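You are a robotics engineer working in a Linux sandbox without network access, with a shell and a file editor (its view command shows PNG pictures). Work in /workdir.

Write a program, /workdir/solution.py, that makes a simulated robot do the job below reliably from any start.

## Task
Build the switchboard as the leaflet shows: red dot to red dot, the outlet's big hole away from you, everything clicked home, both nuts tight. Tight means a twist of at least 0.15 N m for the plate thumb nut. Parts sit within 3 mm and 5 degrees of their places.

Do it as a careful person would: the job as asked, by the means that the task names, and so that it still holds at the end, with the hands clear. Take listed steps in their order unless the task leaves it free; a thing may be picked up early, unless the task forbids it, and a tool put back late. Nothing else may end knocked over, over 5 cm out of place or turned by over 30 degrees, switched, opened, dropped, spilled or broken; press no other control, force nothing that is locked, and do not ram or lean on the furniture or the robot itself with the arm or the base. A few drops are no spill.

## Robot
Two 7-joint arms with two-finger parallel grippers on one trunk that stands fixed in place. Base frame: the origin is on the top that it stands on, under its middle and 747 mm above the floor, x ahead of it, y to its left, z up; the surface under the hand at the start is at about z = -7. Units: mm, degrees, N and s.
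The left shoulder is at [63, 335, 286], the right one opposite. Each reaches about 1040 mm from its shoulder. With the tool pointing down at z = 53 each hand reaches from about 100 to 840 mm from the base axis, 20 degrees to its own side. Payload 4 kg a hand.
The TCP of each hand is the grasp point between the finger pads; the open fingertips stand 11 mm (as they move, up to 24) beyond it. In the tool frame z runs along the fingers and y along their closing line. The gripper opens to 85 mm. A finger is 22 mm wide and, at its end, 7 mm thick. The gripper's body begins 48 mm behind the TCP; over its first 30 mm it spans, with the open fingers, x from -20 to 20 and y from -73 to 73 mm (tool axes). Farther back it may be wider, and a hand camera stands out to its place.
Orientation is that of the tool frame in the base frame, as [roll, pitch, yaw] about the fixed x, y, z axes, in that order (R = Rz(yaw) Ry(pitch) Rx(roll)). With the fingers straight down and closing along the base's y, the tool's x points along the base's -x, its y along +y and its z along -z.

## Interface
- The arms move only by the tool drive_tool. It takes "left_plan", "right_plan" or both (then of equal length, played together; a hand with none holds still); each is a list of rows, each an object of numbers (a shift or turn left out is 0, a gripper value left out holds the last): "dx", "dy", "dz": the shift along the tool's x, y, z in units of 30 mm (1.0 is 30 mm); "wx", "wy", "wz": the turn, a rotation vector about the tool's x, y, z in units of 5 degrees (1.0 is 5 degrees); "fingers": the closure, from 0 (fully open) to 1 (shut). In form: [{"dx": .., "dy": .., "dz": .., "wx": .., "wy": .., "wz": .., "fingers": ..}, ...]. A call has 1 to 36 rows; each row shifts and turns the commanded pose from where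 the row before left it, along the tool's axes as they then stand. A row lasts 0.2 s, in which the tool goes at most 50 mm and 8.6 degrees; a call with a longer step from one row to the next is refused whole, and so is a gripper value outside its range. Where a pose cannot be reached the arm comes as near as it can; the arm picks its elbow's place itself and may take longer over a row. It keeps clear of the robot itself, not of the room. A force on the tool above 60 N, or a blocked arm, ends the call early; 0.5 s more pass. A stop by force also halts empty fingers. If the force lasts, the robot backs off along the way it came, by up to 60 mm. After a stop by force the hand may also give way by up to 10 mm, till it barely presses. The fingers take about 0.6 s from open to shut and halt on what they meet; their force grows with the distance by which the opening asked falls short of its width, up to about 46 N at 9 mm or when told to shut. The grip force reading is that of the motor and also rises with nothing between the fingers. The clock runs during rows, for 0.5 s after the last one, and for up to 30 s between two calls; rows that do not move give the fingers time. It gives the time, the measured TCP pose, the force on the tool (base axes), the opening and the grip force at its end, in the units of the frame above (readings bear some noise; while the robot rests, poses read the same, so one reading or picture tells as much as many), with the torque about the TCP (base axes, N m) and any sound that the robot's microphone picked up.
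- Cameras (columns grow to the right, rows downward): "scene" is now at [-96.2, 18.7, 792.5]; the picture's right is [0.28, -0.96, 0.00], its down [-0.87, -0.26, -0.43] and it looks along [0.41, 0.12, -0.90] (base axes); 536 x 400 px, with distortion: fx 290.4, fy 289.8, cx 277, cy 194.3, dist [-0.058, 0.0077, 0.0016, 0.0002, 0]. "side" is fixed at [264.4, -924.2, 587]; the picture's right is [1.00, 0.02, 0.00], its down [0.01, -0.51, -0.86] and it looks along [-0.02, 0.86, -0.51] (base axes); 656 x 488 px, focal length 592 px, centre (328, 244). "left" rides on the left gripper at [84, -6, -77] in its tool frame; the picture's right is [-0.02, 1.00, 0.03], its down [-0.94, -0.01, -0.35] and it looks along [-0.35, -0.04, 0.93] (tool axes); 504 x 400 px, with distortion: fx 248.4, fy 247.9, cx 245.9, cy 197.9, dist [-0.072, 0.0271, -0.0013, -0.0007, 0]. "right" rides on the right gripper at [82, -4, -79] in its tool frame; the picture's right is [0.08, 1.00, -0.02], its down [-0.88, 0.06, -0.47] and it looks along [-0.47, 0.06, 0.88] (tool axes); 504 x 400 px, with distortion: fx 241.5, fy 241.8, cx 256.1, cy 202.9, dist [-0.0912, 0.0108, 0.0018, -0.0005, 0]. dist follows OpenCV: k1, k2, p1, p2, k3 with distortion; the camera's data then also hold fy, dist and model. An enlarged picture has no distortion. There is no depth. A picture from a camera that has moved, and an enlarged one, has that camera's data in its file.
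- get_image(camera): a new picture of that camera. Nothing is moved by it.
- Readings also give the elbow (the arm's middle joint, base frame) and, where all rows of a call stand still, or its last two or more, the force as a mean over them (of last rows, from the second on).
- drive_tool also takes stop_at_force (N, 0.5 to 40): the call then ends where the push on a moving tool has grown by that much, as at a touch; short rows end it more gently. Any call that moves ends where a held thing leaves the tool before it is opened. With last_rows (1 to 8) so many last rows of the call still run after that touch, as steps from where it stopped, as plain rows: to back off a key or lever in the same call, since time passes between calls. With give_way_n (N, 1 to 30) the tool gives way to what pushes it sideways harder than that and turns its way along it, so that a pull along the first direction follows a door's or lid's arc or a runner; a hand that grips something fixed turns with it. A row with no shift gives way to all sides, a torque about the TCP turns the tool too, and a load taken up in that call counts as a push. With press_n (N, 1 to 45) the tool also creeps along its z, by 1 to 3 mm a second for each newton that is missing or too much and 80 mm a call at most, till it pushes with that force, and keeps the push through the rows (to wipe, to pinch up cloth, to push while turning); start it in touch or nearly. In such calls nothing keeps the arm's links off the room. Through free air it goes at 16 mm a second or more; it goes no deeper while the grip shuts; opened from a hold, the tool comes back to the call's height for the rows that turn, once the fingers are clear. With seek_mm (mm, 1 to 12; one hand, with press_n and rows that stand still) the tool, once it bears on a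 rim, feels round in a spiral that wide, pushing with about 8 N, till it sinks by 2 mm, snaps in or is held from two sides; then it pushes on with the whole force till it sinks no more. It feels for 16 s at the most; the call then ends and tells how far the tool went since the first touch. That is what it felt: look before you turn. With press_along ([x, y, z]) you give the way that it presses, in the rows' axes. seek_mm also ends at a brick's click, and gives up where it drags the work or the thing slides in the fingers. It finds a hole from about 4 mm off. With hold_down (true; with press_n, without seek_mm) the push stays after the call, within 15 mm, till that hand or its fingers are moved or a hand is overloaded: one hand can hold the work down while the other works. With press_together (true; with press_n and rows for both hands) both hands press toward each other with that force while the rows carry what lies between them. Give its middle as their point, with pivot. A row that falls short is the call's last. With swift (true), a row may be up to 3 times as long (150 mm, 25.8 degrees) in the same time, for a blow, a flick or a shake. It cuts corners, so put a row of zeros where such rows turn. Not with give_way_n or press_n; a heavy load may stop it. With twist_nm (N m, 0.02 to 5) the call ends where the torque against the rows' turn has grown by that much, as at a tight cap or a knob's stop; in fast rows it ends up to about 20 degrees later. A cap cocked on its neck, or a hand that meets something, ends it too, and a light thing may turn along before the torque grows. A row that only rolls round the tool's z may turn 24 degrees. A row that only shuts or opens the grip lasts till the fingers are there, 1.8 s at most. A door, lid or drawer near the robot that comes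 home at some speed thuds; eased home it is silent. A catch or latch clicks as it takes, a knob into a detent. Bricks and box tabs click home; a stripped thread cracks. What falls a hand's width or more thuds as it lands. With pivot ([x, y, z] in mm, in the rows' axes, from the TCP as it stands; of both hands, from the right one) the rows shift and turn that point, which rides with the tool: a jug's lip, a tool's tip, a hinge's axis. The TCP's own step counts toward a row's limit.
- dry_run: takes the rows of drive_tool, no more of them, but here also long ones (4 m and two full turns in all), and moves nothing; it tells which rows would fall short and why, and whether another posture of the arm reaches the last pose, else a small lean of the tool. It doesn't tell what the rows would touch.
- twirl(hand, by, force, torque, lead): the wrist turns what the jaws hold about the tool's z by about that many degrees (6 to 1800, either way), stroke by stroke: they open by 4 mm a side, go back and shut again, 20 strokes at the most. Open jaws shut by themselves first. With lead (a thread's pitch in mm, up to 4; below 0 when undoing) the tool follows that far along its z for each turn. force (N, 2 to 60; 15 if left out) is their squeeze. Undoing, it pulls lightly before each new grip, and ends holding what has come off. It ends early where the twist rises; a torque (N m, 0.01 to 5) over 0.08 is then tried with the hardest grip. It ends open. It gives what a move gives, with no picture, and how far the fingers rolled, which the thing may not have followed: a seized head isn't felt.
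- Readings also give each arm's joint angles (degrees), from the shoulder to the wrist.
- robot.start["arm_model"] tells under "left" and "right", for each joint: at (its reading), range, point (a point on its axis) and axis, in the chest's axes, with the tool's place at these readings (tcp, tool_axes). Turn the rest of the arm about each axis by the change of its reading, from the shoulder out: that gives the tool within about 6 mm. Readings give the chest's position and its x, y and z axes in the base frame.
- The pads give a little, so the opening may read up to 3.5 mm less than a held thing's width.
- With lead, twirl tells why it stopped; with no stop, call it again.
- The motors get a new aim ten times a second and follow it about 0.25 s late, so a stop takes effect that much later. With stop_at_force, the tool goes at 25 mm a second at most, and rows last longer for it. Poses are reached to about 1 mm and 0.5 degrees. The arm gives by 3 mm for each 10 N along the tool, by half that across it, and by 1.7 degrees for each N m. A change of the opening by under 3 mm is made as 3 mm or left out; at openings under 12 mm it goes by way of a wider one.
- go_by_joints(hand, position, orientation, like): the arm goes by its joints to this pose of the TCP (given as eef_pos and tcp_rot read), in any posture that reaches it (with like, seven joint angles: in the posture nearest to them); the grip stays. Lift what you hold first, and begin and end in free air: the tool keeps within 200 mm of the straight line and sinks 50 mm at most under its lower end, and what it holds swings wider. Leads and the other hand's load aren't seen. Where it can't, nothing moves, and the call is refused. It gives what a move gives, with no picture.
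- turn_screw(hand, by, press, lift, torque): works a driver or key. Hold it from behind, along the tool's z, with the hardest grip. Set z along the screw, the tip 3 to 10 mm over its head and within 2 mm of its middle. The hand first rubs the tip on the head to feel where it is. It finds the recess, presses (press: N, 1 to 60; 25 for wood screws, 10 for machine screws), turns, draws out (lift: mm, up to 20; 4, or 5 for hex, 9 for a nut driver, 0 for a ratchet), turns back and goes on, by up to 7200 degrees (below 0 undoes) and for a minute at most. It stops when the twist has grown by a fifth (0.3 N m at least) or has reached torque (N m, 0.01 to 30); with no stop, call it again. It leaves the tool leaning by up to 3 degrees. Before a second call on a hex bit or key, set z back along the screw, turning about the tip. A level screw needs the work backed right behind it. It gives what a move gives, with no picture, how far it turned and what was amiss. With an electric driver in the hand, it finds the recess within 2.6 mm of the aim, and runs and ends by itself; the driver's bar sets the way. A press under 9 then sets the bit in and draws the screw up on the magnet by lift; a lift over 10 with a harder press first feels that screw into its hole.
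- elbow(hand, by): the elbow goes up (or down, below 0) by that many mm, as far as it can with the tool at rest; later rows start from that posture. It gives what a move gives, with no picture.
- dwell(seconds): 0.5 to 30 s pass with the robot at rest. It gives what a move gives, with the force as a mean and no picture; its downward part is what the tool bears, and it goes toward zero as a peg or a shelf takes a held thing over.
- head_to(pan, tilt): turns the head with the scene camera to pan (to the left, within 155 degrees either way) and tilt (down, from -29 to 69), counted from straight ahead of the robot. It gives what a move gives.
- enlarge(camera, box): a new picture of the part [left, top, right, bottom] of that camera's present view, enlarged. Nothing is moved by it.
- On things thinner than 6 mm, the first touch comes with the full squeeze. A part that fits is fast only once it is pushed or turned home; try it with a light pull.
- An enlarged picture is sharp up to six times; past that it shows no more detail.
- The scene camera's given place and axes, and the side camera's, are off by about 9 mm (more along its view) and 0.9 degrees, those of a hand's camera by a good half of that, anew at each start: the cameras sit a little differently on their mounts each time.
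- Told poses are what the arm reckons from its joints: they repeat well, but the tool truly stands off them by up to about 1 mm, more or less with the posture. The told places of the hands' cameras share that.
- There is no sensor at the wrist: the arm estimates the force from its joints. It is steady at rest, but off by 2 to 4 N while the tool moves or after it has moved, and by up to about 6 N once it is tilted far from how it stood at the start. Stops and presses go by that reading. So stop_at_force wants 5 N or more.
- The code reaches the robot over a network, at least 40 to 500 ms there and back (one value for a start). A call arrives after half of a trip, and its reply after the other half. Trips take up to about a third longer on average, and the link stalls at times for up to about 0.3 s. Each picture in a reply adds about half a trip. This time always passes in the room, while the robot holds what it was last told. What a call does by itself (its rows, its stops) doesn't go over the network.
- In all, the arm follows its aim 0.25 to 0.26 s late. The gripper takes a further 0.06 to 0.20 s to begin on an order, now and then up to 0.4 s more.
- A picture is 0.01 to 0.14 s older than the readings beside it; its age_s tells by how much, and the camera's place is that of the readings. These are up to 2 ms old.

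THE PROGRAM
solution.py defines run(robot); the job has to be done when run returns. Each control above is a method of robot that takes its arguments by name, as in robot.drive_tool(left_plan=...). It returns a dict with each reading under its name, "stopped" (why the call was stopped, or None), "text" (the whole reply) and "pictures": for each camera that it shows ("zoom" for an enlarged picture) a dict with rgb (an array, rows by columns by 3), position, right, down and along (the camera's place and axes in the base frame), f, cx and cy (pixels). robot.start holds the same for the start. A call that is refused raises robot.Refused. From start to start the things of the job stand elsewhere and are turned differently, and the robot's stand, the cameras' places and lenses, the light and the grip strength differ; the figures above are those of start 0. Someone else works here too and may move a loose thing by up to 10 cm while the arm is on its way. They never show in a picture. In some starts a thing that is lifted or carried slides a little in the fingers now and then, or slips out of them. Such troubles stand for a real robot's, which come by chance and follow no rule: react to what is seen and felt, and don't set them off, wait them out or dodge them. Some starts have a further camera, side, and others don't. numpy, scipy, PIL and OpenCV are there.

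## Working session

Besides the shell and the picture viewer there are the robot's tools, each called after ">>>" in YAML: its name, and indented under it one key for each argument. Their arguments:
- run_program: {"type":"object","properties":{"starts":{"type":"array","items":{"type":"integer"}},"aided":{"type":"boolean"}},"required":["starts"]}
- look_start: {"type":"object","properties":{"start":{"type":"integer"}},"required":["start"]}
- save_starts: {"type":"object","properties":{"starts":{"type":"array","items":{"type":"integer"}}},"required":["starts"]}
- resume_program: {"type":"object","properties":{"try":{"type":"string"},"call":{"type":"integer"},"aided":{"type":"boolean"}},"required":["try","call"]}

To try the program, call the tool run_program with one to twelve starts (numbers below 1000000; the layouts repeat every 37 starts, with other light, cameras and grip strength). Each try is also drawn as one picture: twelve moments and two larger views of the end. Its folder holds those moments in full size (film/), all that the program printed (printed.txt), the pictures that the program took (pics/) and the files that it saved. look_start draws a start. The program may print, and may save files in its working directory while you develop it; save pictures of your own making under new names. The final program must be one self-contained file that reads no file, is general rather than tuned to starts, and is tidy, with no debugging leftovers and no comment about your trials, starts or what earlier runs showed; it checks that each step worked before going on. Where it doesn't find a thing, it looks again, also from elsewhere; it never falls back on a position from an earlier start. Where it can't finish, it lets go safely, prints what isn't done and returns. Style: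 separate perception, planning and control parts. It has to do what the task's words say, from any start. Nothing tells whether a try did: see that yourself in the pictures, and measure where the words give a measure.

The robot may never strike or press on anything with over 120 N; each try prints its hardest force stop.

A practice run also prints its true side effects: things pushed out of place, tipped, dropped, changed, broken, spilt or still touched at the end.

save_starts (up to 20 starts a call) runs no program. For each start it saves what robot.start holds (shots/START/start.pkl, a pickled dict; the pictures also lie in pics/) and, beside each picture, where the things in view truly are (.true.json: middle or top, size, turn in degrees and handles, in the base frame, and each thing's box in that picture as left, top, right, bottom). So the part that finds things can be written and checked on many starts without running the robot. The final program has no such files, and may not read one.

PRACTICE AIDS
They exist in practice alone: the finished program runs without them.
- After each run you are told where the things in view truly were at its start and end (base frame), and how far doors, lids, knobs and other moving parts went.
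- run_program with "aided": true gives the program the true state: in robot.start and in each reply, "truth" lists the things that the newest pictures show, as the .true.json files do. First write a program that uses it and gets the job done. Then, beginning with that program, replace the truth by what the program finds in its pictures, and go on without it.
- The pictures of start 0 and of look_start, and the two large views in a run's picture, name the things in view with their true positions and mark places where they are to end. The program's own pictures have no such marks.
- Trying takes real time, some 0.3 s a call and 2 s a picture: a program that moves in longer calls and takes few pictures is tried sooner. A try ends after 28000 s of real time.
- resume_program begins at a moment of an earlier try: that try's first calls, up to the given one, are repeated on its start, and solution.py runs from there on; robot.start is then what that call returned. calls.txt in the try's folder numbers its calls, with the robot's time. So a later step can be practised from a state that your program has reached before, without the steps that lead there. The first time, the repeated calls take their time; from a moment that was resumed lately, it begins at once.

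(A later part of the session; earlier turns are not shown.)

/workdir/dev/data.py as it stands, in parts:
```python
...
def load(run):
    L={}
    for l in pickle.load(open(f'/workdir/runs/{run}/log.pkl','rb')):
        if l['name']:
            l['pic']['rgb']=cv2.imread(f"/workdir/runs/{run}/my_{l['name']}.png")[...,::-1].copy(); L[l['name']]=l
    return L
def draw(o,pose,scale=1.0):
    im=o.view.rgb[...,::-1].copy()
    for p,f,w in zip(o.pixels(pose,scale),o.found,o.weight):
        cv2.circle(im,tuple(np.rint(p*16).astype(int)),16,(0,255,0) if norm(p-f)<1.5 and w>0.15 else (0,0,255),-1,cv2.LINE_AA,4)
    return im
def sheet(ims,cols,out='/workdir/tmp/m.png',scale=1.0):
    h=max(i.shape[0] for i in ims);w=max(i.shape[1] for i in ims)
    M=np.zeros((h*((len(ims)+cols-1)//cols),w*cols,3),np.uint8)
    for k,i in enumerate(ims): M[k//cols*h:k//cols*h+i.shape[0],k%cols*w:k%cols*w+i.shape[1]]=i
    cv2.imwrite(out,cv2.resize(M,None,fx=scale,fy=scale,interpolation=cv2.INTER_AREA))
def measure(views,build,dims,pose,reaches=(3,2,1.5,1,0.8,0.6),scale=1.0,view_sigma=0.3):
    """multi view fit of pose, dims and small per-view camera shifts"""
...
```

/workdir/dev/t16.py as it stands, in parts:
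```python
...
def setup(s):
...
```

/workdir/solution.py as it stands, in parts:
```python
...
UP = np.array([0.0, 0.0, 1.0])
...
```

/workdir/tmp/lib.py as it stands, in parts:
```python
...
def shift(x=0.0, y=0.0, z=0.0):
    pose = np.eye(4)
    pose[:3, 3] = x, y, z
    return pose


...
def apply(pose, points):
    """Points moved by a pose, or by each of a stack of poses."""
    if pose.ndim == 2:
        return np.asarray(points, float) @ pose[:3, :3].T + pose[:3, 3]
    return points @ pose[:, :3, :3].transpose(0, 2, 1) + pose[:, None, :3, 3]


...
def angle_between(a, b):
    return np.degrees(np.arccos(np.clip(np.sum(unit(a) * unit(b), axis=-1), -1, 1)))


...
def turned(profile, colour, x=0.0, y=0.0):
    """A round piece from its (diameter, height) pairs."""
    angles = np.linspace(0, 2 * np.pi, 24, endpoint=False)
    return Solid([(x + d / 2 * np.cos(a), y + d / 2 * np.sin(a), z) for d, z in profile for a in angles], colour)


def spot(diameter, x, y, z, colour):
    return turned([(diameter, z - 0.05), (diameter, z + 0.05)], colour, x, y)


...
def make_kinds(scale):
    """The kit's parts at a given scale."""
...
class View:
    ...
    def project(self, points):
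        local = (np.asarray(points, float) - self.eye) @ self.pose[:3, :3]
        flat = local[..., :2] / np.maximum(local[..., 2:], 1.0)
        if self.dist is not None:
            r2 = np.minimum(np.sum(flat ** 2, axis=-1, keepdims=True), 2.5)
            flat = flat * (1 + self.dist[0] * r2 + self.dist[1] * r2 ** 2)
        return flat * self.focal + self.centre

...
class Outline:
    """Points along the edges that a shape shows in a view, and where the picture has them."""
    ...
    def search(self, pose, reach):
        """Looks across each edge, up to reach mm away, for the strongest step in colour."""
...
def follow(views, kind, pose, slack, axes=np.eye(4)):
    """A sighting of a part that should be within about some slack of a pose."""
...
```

```bash
cd /workdir && export OMP_NUM_THREADS=1 OPENBLAS_NUM_THREADS=1 && cat > dev/t19.py <<'E'
from t16 import *
ims=[]
for s in (3,8,9,14):
    V,T,E,P,B=setup(s);k=[t for t in T if t['name']=='module grid'][0]['size'][0]/369;K=make_kinds(k);V={v.id:v for v in V}
    for n,pose,ids in pickle.load(open(f'tmp/rec{s}.pkl','rb')):
        if n!='nut': continue
        W=[V[i] for i in ids[:2]]
        r=follow(W,K[n],pose,(2,2,1,3,3,0));print(s,round(r.match,2),round(r.support,2),round(angle_between(r.pose[:3,2],UP),1))
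        for v in W:
            o=Outline(v,r.pose,r.kind.solids);o.search(r.pose,0.8);c=v.project(apply(r.pose,[0,0,8])).astype(int)
            im=draw(o,r.pose)[max(c[1]-80,0):c[1]+80,max(c[0]-80,0):c[0]+80];ims.append(cv2.resize(im,None,fx=2,fy=2,interpolation=cv2.INTER_CUBIC))
sheet(ims,5)
E
python dev/t19.py
```

```text
3 0.69 0.58 9.5
3 0.66 0.64 3.8
8 0.59 0.55 2.3
8 0.63 0.62 4.5
9 0.63 0.63 3.6
14 0.64 0.64 5.2
14 0.55 0.63 3.8
```

View /workdir/tmp/m.png

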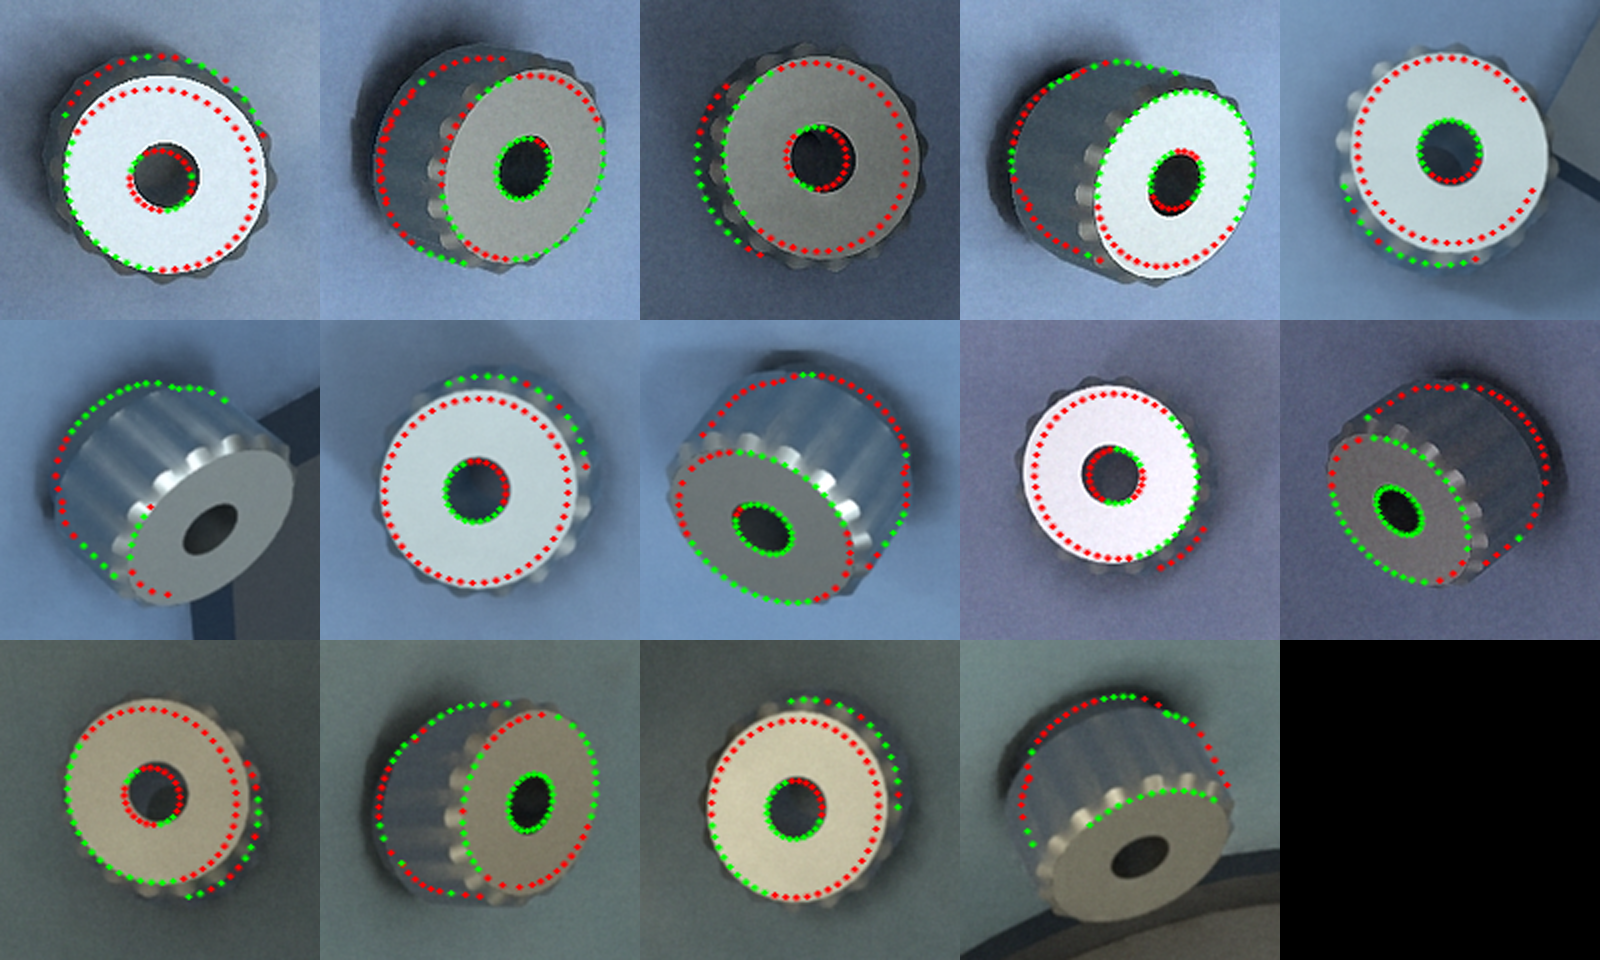

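```bash
cd /workdir && export OMP_NUM_THREADS=1 OPENBLAS_NUM_THREADS=1 && cat > dev/t20.py <<'E'
from t16 import *
M={'nut':(lambda d,t,h,H,z0,z1:[turned([(d-1,z0),(d,z0+1),(d,z1),(t,H)],'mirror'),spot(t-0.1,0,0,H,'steel'),turned([(17,.1),(17,4)],'mirror'),spot(h,0,0,H+.1,'hole')],dict(d=22.3,t=20.3,h=6.5,H=16,z0=4,z1=14.9)),
'cap':(lambda d,e,t,H,z1:[turned([(d,0),(d,z1)],'dark'),turned([(e,z1),(e,H-.9),(t,H)],'dark')],dict(d=26.4,e=24.6,t=23,H=16.1,z1=12))}
D={};ims=[]
for s in (3,8,9,14):
    V,T,E,P,B=setup(s);k=[t for t in T if t['name']=='module grid'][0]['size'][0]/369;K=make_kinds(k);V={v.id:v for v in V}
    for n,pose,ids in pickle.load(open(f'tmp/rec{s}.pkl','rb')):
        if n not in M: continue
        W=[V[i] for i in ids];P,d,O,_=measure(W,*M[n],shift(*pose[:3,3]),(2,1.5,1,.6),k,0.4);print(n,d)
        if n=='cap':
          for o in O:
            c=o.view.project(apply(P,[0,0,8])).astype(int);ims.append(draw(o,P)[max(c[1]-110,0):c[1]+110,max(c[0]-110,0):c[0]+110])
sheet(ims,6,scale=1.2)
E
python dev/t20.py
```

```text
nut {'d': 22.57, 't': 20.23, 'h': 6.61, 'H': 16.29, 'z0': 3.88, 'z1': 15.33}
cap {'d': 27.09, 'e': 24.94, 't': 24.01, 'H': 16.09, 'z1': 11.13}
nut {'d': 22.7, 't': 20.31, 'h': 6.66, 'H': 14.98, 'z0': 2.89, 'z1': 14.91}
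cap {'d': 26.24, 'e': 24.22, 't': 22.95, 'H': 17.57, 'z1': 13.26}
nut {'d': 22.92, 't': 20.36, 'h': 6.58, 'H': 16.66, 'z0': 4.56, 'z1': 14.94}
nut {'d': 22.82, 't': 20.38, 'h': 6.57, 'H': 14.19, 'z0': 2.22, 'z1': 14.86}
nut {'d': 22.81, 't': 20.3, 'h': 6.57, 'H': 14.03, 'z0': 2.18, 'z1': 12.34}
cap {'d': 26.57, 'e': 24.81, 't': 23.64, 'H': 16.83, 'z1': 12.44}
nut {'d': 22.7, 't': 20.32, 'h': 6.5, 'H': 16.59, 'z0': 4.4, 'z1': 14.93}
nut {'d': 22.55, 't': 20.32, 'h': 6.49, 'H': 16.48, 'z0': 4.22, 'z1': 14.92}
cap {'d': 27.2, 'e': 24.67, 't': 22.99, 'H': 16.55, 'z1': 11.3}
```

View /workdir/tmp/m.png

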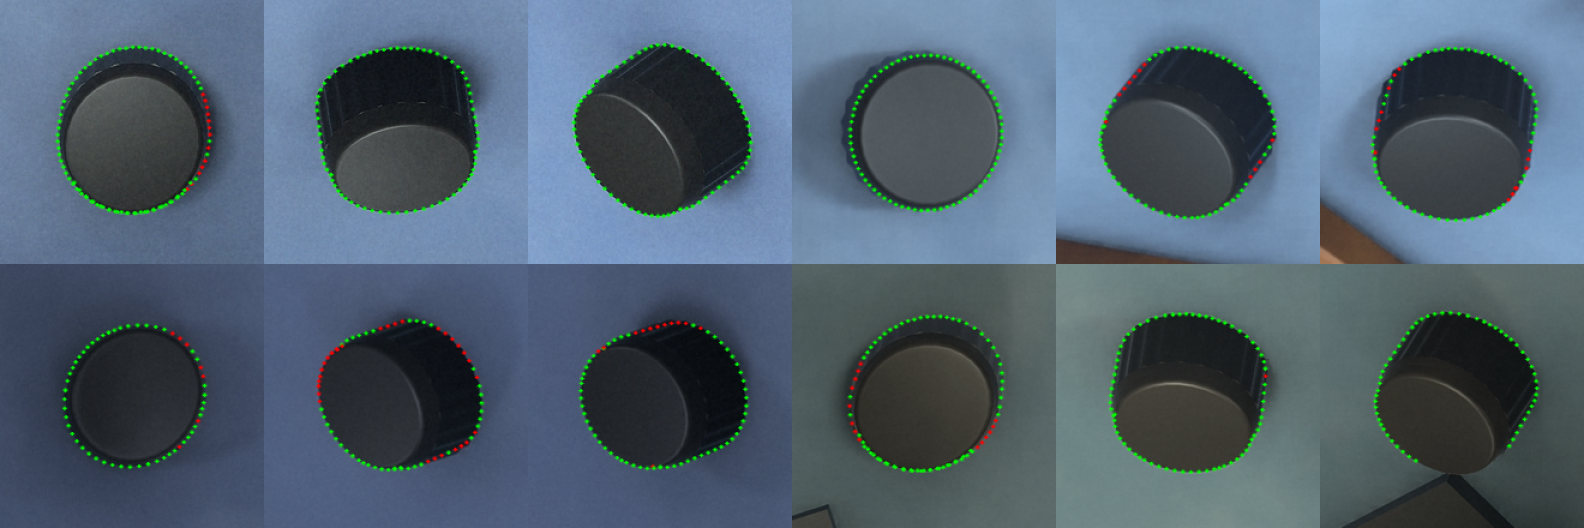

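```bash
cd /workdir && cat dev/exp.py; for r in 011 012 013 014; do echo "=== $r"; awk '/^def run/{f=1} f' runs/${r}_start0/solution.py | head -60 | cut -c1-260; done; ls runs/013_start0 runs/014_start0 | head -30
```

```text
class H:
    def __init__(s,b,h): s.b=b;s.h=h;s.aim=b.T(h)
    @property
    def pose(s): return s.b.T(s.h)
    def show(s,tag,T=None):
        l=s.b.last;h=s.h;E=s.pose;T=s.aim if T is None else T
        ex=[x for x in l['text'].split('\n') if not x.startswith(('left_','right_','chest','head','time','left j','right j'))]
        print(tag,l['time'],E[:3,3],'err',(E[:3,3]-T[:3,3]).round(1),turn_of(E@inverse(T)).round(1),'F',l[h+'_ft_force'],'Mz',l[h+'_moment'][2],'w',l[h+'_width'],l[h+'_finger_force'],[e[:150] for e in ex])
    def call(s,rows,**kw): return s.b.upd(s.b.r.drive_tool(**{s.h+'_plan':rows},**kw))
    def mv(s,*Ts,step=45,ang=8,settle=1,**kw):
        rows=[];A=s.aim
        for T in Ts: rows+=s.b.rows(A[:3,3],A[:3,:3],T[:3,3],T[:3,:3],step,ang);A=T
        rows+=[dict(dx=0.)]*settle
        for i in range(0,len(rows),36):
            r=s.call(rows[i:i+36],**kw)
            if r['stopped']:
                if 'as much as was asked' not in r['stopped']: print('STOP',r['stopped']);s.show('stop');s.aim=s.pose;return r
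                d=unit(T[:3,3]-s.aim[:3,3]);s.aim=shift(*(d*(d@(s.pose[:3,3]-T[:3,3]))))@T;return r
        s.aim=T;return r
    def go(s,T):
        assert s.b.go(s.h,T); s.aim=T
    def grip(s,w): s.b.grip(s.h,1-w/85)
    def press(s,n,rows=6,**kw):
        s.call([dict(dx=0.)]*rows,press_n=n,**kw);s.aim=s.pose
    def pic(s,name,mm=90): s.b.zoom(s.h,apply(s.pose,[0,0,30]),mm,name)
up=lambda z:shift(z=z)
BOX=shift(282.55,61.8,39.1)@turn(z=-83.66)
def grasp(P,z,w,az=0,lean=0,x=0):
    return P@pointing_down([x,0,z],az,lean)@shift(z=-tip_reach(w))
=== 011
def run(robot):
    sys.stdout=open('out.txt','w',buffering=1);np.set_printoptions(suppress=True)
    b=Bot2(robot);L=H(b,'left');R=H(b,'right')
    T2=grasp(BOX@shift(z=8),2,60,180);R.aim=up(21)@T2
    def ends(n):
        for e in(-1,1): b.zoom('side',apply(BOX,[e*169,0,20]),140,f'{n}{e}')
    for k,(dx,dy,yaw) in enumerate(((0,0,0),(0,0,0.3),(0,0,0.7),(1.5,0,0),(0,1.5,0),(0,0,0))):
        E=shift(dx,dy,0)@T2@turn(z=yaw)
        R.mv(up(21)@E,step=3);R.mv(up(-2)@E,step=1,stop_at_force=5);R.show(f'plate {dx} {dy} {yaw}',T2);print(b.last['right_moment'])
        if k==2: ends('y');R.pic('y',200)
        if k<5: R.mv(up(21)@E,step=2,stop_at_force=12);R.show(' up',T2)
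    for f in (10,25,45): R.press(f);R.show(f'press {f}',T2)
    R.grip(78);R.mv(up(70)@T2);R.pic('plate',250);ends('z')
    # cap
    C=shift(268.7,-282.8,-7.3)@turn(z=90)
    T=grasp(C,3,27);R.mv(up(130)@T);R.grip(45);R.mv(T,step=20);R.pic('cap0');R.grip(0);R.show('cap gripped');R.pic('cap1')
    T2=grasp(BOX@shift(5*23.71,0,22.1),3,27,180);R.mv(up(130)@T,up(50)@T2,step=30);R.mv(up(16)@T2,step=4);R.pic('cap2');R.mv(up(-2)@T2,step=1,stop_at_force=5);R.show('cap down',T2)
    b.zoom('side',T2[:3,3],120,'cap3')
    for f in (10,20,30,45):
        R.press(f);R.show(f'press {f}',T2)
        if 'heard' in b.last['text']: break
    R.mv(up(3)@R.aim,step=1,stop_at_force=5);R.show('pull',T2);R.press(10)
    R.grip(45);R.mv(up(60)@T2);b.zoom('side',T2[:3,3],120,'cap4')
    # nut
    C=shift(125,-137,-7.3)@turn(z=-100)
    L.go(pointing_down([211.5,310,150],0,-25));L.pic('nut0',120)
    R.go(pointing_down([230,-260,130],65,-20));R.pic('car0',200)
    for k,(az,lean) in enumerate(((65,-20),(20,-30),(-20,-30),(-115,40),(160,40))): b.look('right',[193,-285,0],az,lean,0,190,(0,-0.2),60,f'car{k+1}')
    b.save()
=== 012
def run(robot):
    sys.stdout=open('out.txt','w',buffering=1);np.set_printoptions(suppress=True)
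    b=Bot2(robot);L=H(b,'left');R=H(b,'right')
    R.go(pointing_down([300,-600,250],65));R=L
    C=shift(268.7,-282.8,-7.3)@turn(z=-60)
    T=grasp(C,3,27);R.go(pointing_down([400,100,200],-60));R.go(up(130)@T);R.grip(45);R.mv(T,step=20);R.pic('cap0');R.grip(0);R.show('cap gripped');R.pic('cap1')
    T2=grasp(shift(-0.3,0.8,0)@BOX@shift(5*23.71,0,22.1),3,27,0);R.mv(up(130)@T,up(50)@T2,step=30);R.mv(up(16)@T2,step=4);R.pic('cap2')
    for off in ((2.5,0),(1.2,0),(0,0)):
        E=shift(*off,0)@T2;R.mv(up(16)@E,step=3);R.mv(up(-2)@E,step=1,stop_at_force=5);R.show(f'cap down {off}',T2)
        if off[0]: R.mv(up(16)@E,step=3)
    b.zoom('scene',T2[:3,3],120,'cap3')
    for f in (10,20,30,45):
        R.press(f);R.show(f'press {f}',T2)
        if 'heard' in b.last['text']: break
    R.mv(up(3)@R.aim,step=1,stop_at_force=5);R.show('pull',T2);R.press(10)
    R.grip(45);R.mv(up(60)@T2);b.zoom('scene',T2[:3,3],120,'cap4')
    # nut
    C=shift(125,-137,-7.3)@turn(z=-60)
    T=grasp(C,4,21.7);R.go(up(130)@T);R.grip(40);R.mv(T,step=20);R.pic('nut0');R.grip(0);R.show('nut gripped');R.pic('nut1')
    T2=grasp(BOX@shift(169.4,0,16),4,21.7,30);R.mv(up(130)@T,up(50)@T2,step=30);R.mv(up(14)@T2,step=4);R.pic('nut2')
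    for off in ((2.5,0),(1.2,0),(0,0)):
        E=shift(*off,0)@T2;R.mv(up(14)@E,step=3);R.mv(up(-2)@E,step=1,stop_at_force=5);R.show(f'nut down {off}',T2)
        if off[0]: R.mv(up(14)@E,step=3)
    b.zoom('scene',T2[:3,3],120,'nut3')
    for k in range(8):
        b.upd(robot.twirl(hand='left',by=360,force=20,torque=0.25,lead=1.0));R.show('twirl',T2);print(b.last['text'][b.last['text'].index('head pan'):],b.last['left_joint angles'])
        b.zoom('side',apply(BOX,[169.4,0,24]),100,f'nut4{k}')
        if b.last['stopped']: break
    b.save()
=== 013
def run(robot):
    sys.stdout=open('out.txt','w',buffering=1);np.set_printoptions(suppress=True)
    b=Bot2(robot);L=H(b,'left');R=L
    C=shift(125,-137,-7.3)@turn(z=-60)
    T=grasp(C,4,21.7);R.go(up(130)@T);R.grip(40);R.mv(T,step=20);R.pic('nut0');R.grip(0);R.show('nut gripped');R.pic('nut1')
    T2=grasp(BOX@shift(169.4,0,16),4,21.7,30);R.mv(up(130)@T,up(50)@T2,step=30);R.mv(up(14)@T2,step=4);R.pic('nut2')
    for off in ((2.5,0),(1.2,0),(0,0)):
        E=shift(*off,0)@T2;R.mv(up(14)@E,step=3);R.mv(up(-2)@E,step=1,stop_at_force=5);R.show(f'nut down {off}',T2)
        if off[0]: R.mv(up(14)@E,step=3,stop_at_force=10);R.show(' up',T2)
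    b.zoom('scene',T2[:3,3],120,'nut3')
    for k in range(8):
        b.upd(robot.twirl(hand='left',by=360,force=20,torque=0.25,lead=1.0));R.show('twirl',T2);print(b.last['left_joint angles'])
        b.zoom('scene',apply(BOX,[169.4,0,24]),100,f'nut4{k}')
        if b.last['stopped']: break
    R.aim=R.pose;R.pic('nut5');R.grip(40);R.mv(up(80)@R.aim);R.pic('nut6')
    M=shift(192.96,-286.07,-0.45)@turn(z=heading([-.4,-.91]))@turn(y=82)
    T=pointing_down(apply(M,[0,0,2])*[1,1,0]+[0,0,-5],heading([-.4,-.91]))@shift(z=-tip_reach(30));R.go(up(120)@T);R.grip(45);R.mv(T,step=20);R.grip(0);R.show('car gripped');R.pic('car0')
    E=shift(500,100,0)@turn(z=-90)@shift(-193,286,0);R.mv(up(130)@T,up(130)@E@T,up(5)@E@T,step=30);R.mv(up(-2)@E@T,step=1,stop_at_force=5);R.grip(45);R.mv(up(80)@E@T);M=E@M
    T=pointing_down(apply(M,[0,0,3])*[1,1,0]+[0,0,-0.5],heading(M[:3,2]),-28)@shift(z=-tip_reach(30));R.go(up(100)@T);R.mv(T,step=10,stop_at_force=8);R.grip(0);R.show('car gripped');R.pic('car1')
    inh=inverse(T)@M;U=shift(500,100,-7.3+12.1);T2=U@inverse(inh);U=U@turn(z=-90-heading(T2[:3,2]));T2=U@inverse(inh)
    R.mv(up(100)@T,step=20);R.go(up(100)@T2);R.mv(up(8)@T2,step=20);R.mv(up(-3)@T2,step=1,stop_at_force=5);R.show('set',T2);R.grip(45);R.mv(up(100)@T2,step=10)
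    T=grasp(U,3,30)
    if T[1,0]>0: T=grasp(U,3,30,180)
    R.go(up(100)@T);R.mv(T,step=20);R.pic('car2');R.grip(0);R.show('car top');R.pic('car3')
    T2=grasp(BOX@shift(-5.5*23.71,0,22.1+12.1),3,30);R.mv(up(130)@T,up(50)@T2,step=30)
    for off in ((2.5,0),(1.2,0),(0,1.2),(0,-1.2),(0,0)):
        E=shift(*off,0)@T2;R.mv(up(10)@E,step=3);R.mv(up(-8)@E,step=1,stop_at_force=5);R.show(f'car down {off}',T2)
        if any(off): R.mv(up(10)@E,step=3,stop_at_force=10)
    R.pic('car4')
    for f in (10,20,30,45):
        R.press(f);R.show(f'press {f}',T2)
        if 'heard' in b.last['text']: break
    R.grip(45);R.mv(up(60)@T2);R.pic('car5')
    b.save()
=== 014
def run(robot):
    sys.stdout=open('out.txt','w',buffering=1);np.set_printoptions(suppress=True)
    b=Bot2(robot);L=H(b,'left');R=H(b,'right')
    L.mv(up(60)@L.aim)
    for k,(az,lean) in enumerate(((-60,-10),(-10,-10),(-120,-10),(-170,-20),(170,-20),(100,-20),(40,-10))):
        try: b.look('left',[419,-79,3],az,lean,0,200,(0,-0.2),50,f'lying{k}')
        except Exception as e: print(e)
    b.save()
    L.go(pointing_down([300,600,250],0))
    C=shift(211.5,310,-7.3)@turn(z=20)
    T=grasp(C,4,21.7);R.go(pointing_down([400,0,200],50));R.go(up(130)@T);R.grip(40);R.mv(T,step=20);R.grip(0);R.show('nut gripped');R.pic('nut1')
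    T2=grasp(BOX@shift(-169.4,0,16),4,21.7,120);R.mv(up(100)@T,up(30)@T2,step=30);R.mv(up(14)@T2,step=4);R.pic('nut2')
    for off in ((2.5,0),(1.2,0),(0,0)):
        E=shift(*off,0)@T2;R.mv(up(14)@E,step=3);R.mv(up(-2)@E,step=1,stop_at_force=5);R.show(f'nut down {off}',T2)
        if off[0]: R.mv(up(14)@E,step=3,stop_at_force=10);R.show(' up',T2)
    print(b.last['right_joint angles'])
    for k in range(10):
        b.upd(robot.twirl(hand='right',by=360,force=20,torque=0.25,lead=1.0));R.show('twirl',T2);print(b.last['right_joint angles'])
        b.zoom('scene',apply(BOX,[-169.4,0,24]),100,f'nut4{k}')
        if b.last['stopped']: print(b.last['stopped']);break
    R.aim=R.pose;R.pic('nut5');R.grip(40);R.mv(up(80)@R.aim);R.pic('nut6');R.go(pointing_down([400,-200,250],65));R.go(pointing_down([300,-600,250],65));R=L
    b.save()
    M=shift(192.96,-286.07,-0.45)@turn(z=heading([-.4,-.91]))@turn(y=82)
    T=pointing_down(apply(M,[0,0,2])*[1,1,0]+[0,0,-5],heading([-.4,-.91]))@shift(z=-tip_reach(30));R.go(pointing_down([400,100,200],-60));R.go(up(120)@T);R.grip(45);R.mv(T,step=20);R.grip(0);R.show('car gripped')
    E=shift(450,50,0)@turn(z=35)@shift(-193,286,0);R.mv(up(130)@T,up(130)@E@T,up(5)@E@T,step=30);R.mv(up(-2)@E@T,step=1,stop_at_force=5);R.grip(45);R.mv(up(80)@E@T);M=E@M
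    T=pointing_down(apply(M,[0,0,3])*[1,1,0]+[0,0,-0.5],heading(M[:3,2]),-28)@shift(z=-tip_reach(30));R.mv(up(60)@T);R.mv(T,step=10,stop_at_force=8);R.grip(0);R.show('car gripped');R.pic('car1')
    inh=inverse(T)@M;U=shift(450,50,-7.3+12.1);T2=U@inverse(inh);U=U@turn(z=-80-heading(T2[:3,2]));T2=U@inverse(inh)
    R.mv(up(30)@T,up(30)@T2,step=20);R.mv(up(8)@T2,step=20);R.mv(up(-3)@T2,step=1,stop_at_force=5);R.show('set',T2);R.grip(45);R.mv(up(100)@T2,step=10)
    T=grasp(U,3,30)
    if T[1,0]>0: T=grasp(U,3,30,180)
    R.mv(up(100)@T);R.mv(T,step=20);R.pic('car2');R.grip(0);R.show('car top');R.pic('car3')
    T2=grasp(BOX@shift(-5.5*23.71,0,22.1+12.1),3,30);R.mv(up(130)@T,up(50)@T2,step=30)
    for off in ((2.5,0),(1.2,0),(0,1.2),(0,-1.2),(0,0)):
        E=shift(*off,0)@T2;R.mv(up(10)@E,step=3);R.mv(up(-8)@E,step=1,stop_at_force=5);R.show(f'car down {off}',T2)
        if any(off): R.mv(up(10)@E,step=3,stop_at_force=10)
    R.pic('car4')
    for f in (10,20,30,45):
        R.press(f);R.show(f'press {f}',T2)
        if 'heard' in b.last['text']: break
    R.grip(45);R.mv(up(60)@T2);R.pic('car5')
    b.save()
runs/013_start0:
calls.txt
film
film.png
my_car0.png
my_car1.png
my_nut0.png
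my_nut1.png
my_nut2.png
my_nut3.png
my_nut40.png
my_nut5.png
my_nut6.png
out.txt
pics
printed.txt
solution.py

runs/014_start0:
calls.txt
film
film.png
log.pkl
my_car1.png
my_car2.png
my_car3.png
my_car4.png
my_car5.png
my_lying0.png
my_lying1.png
```

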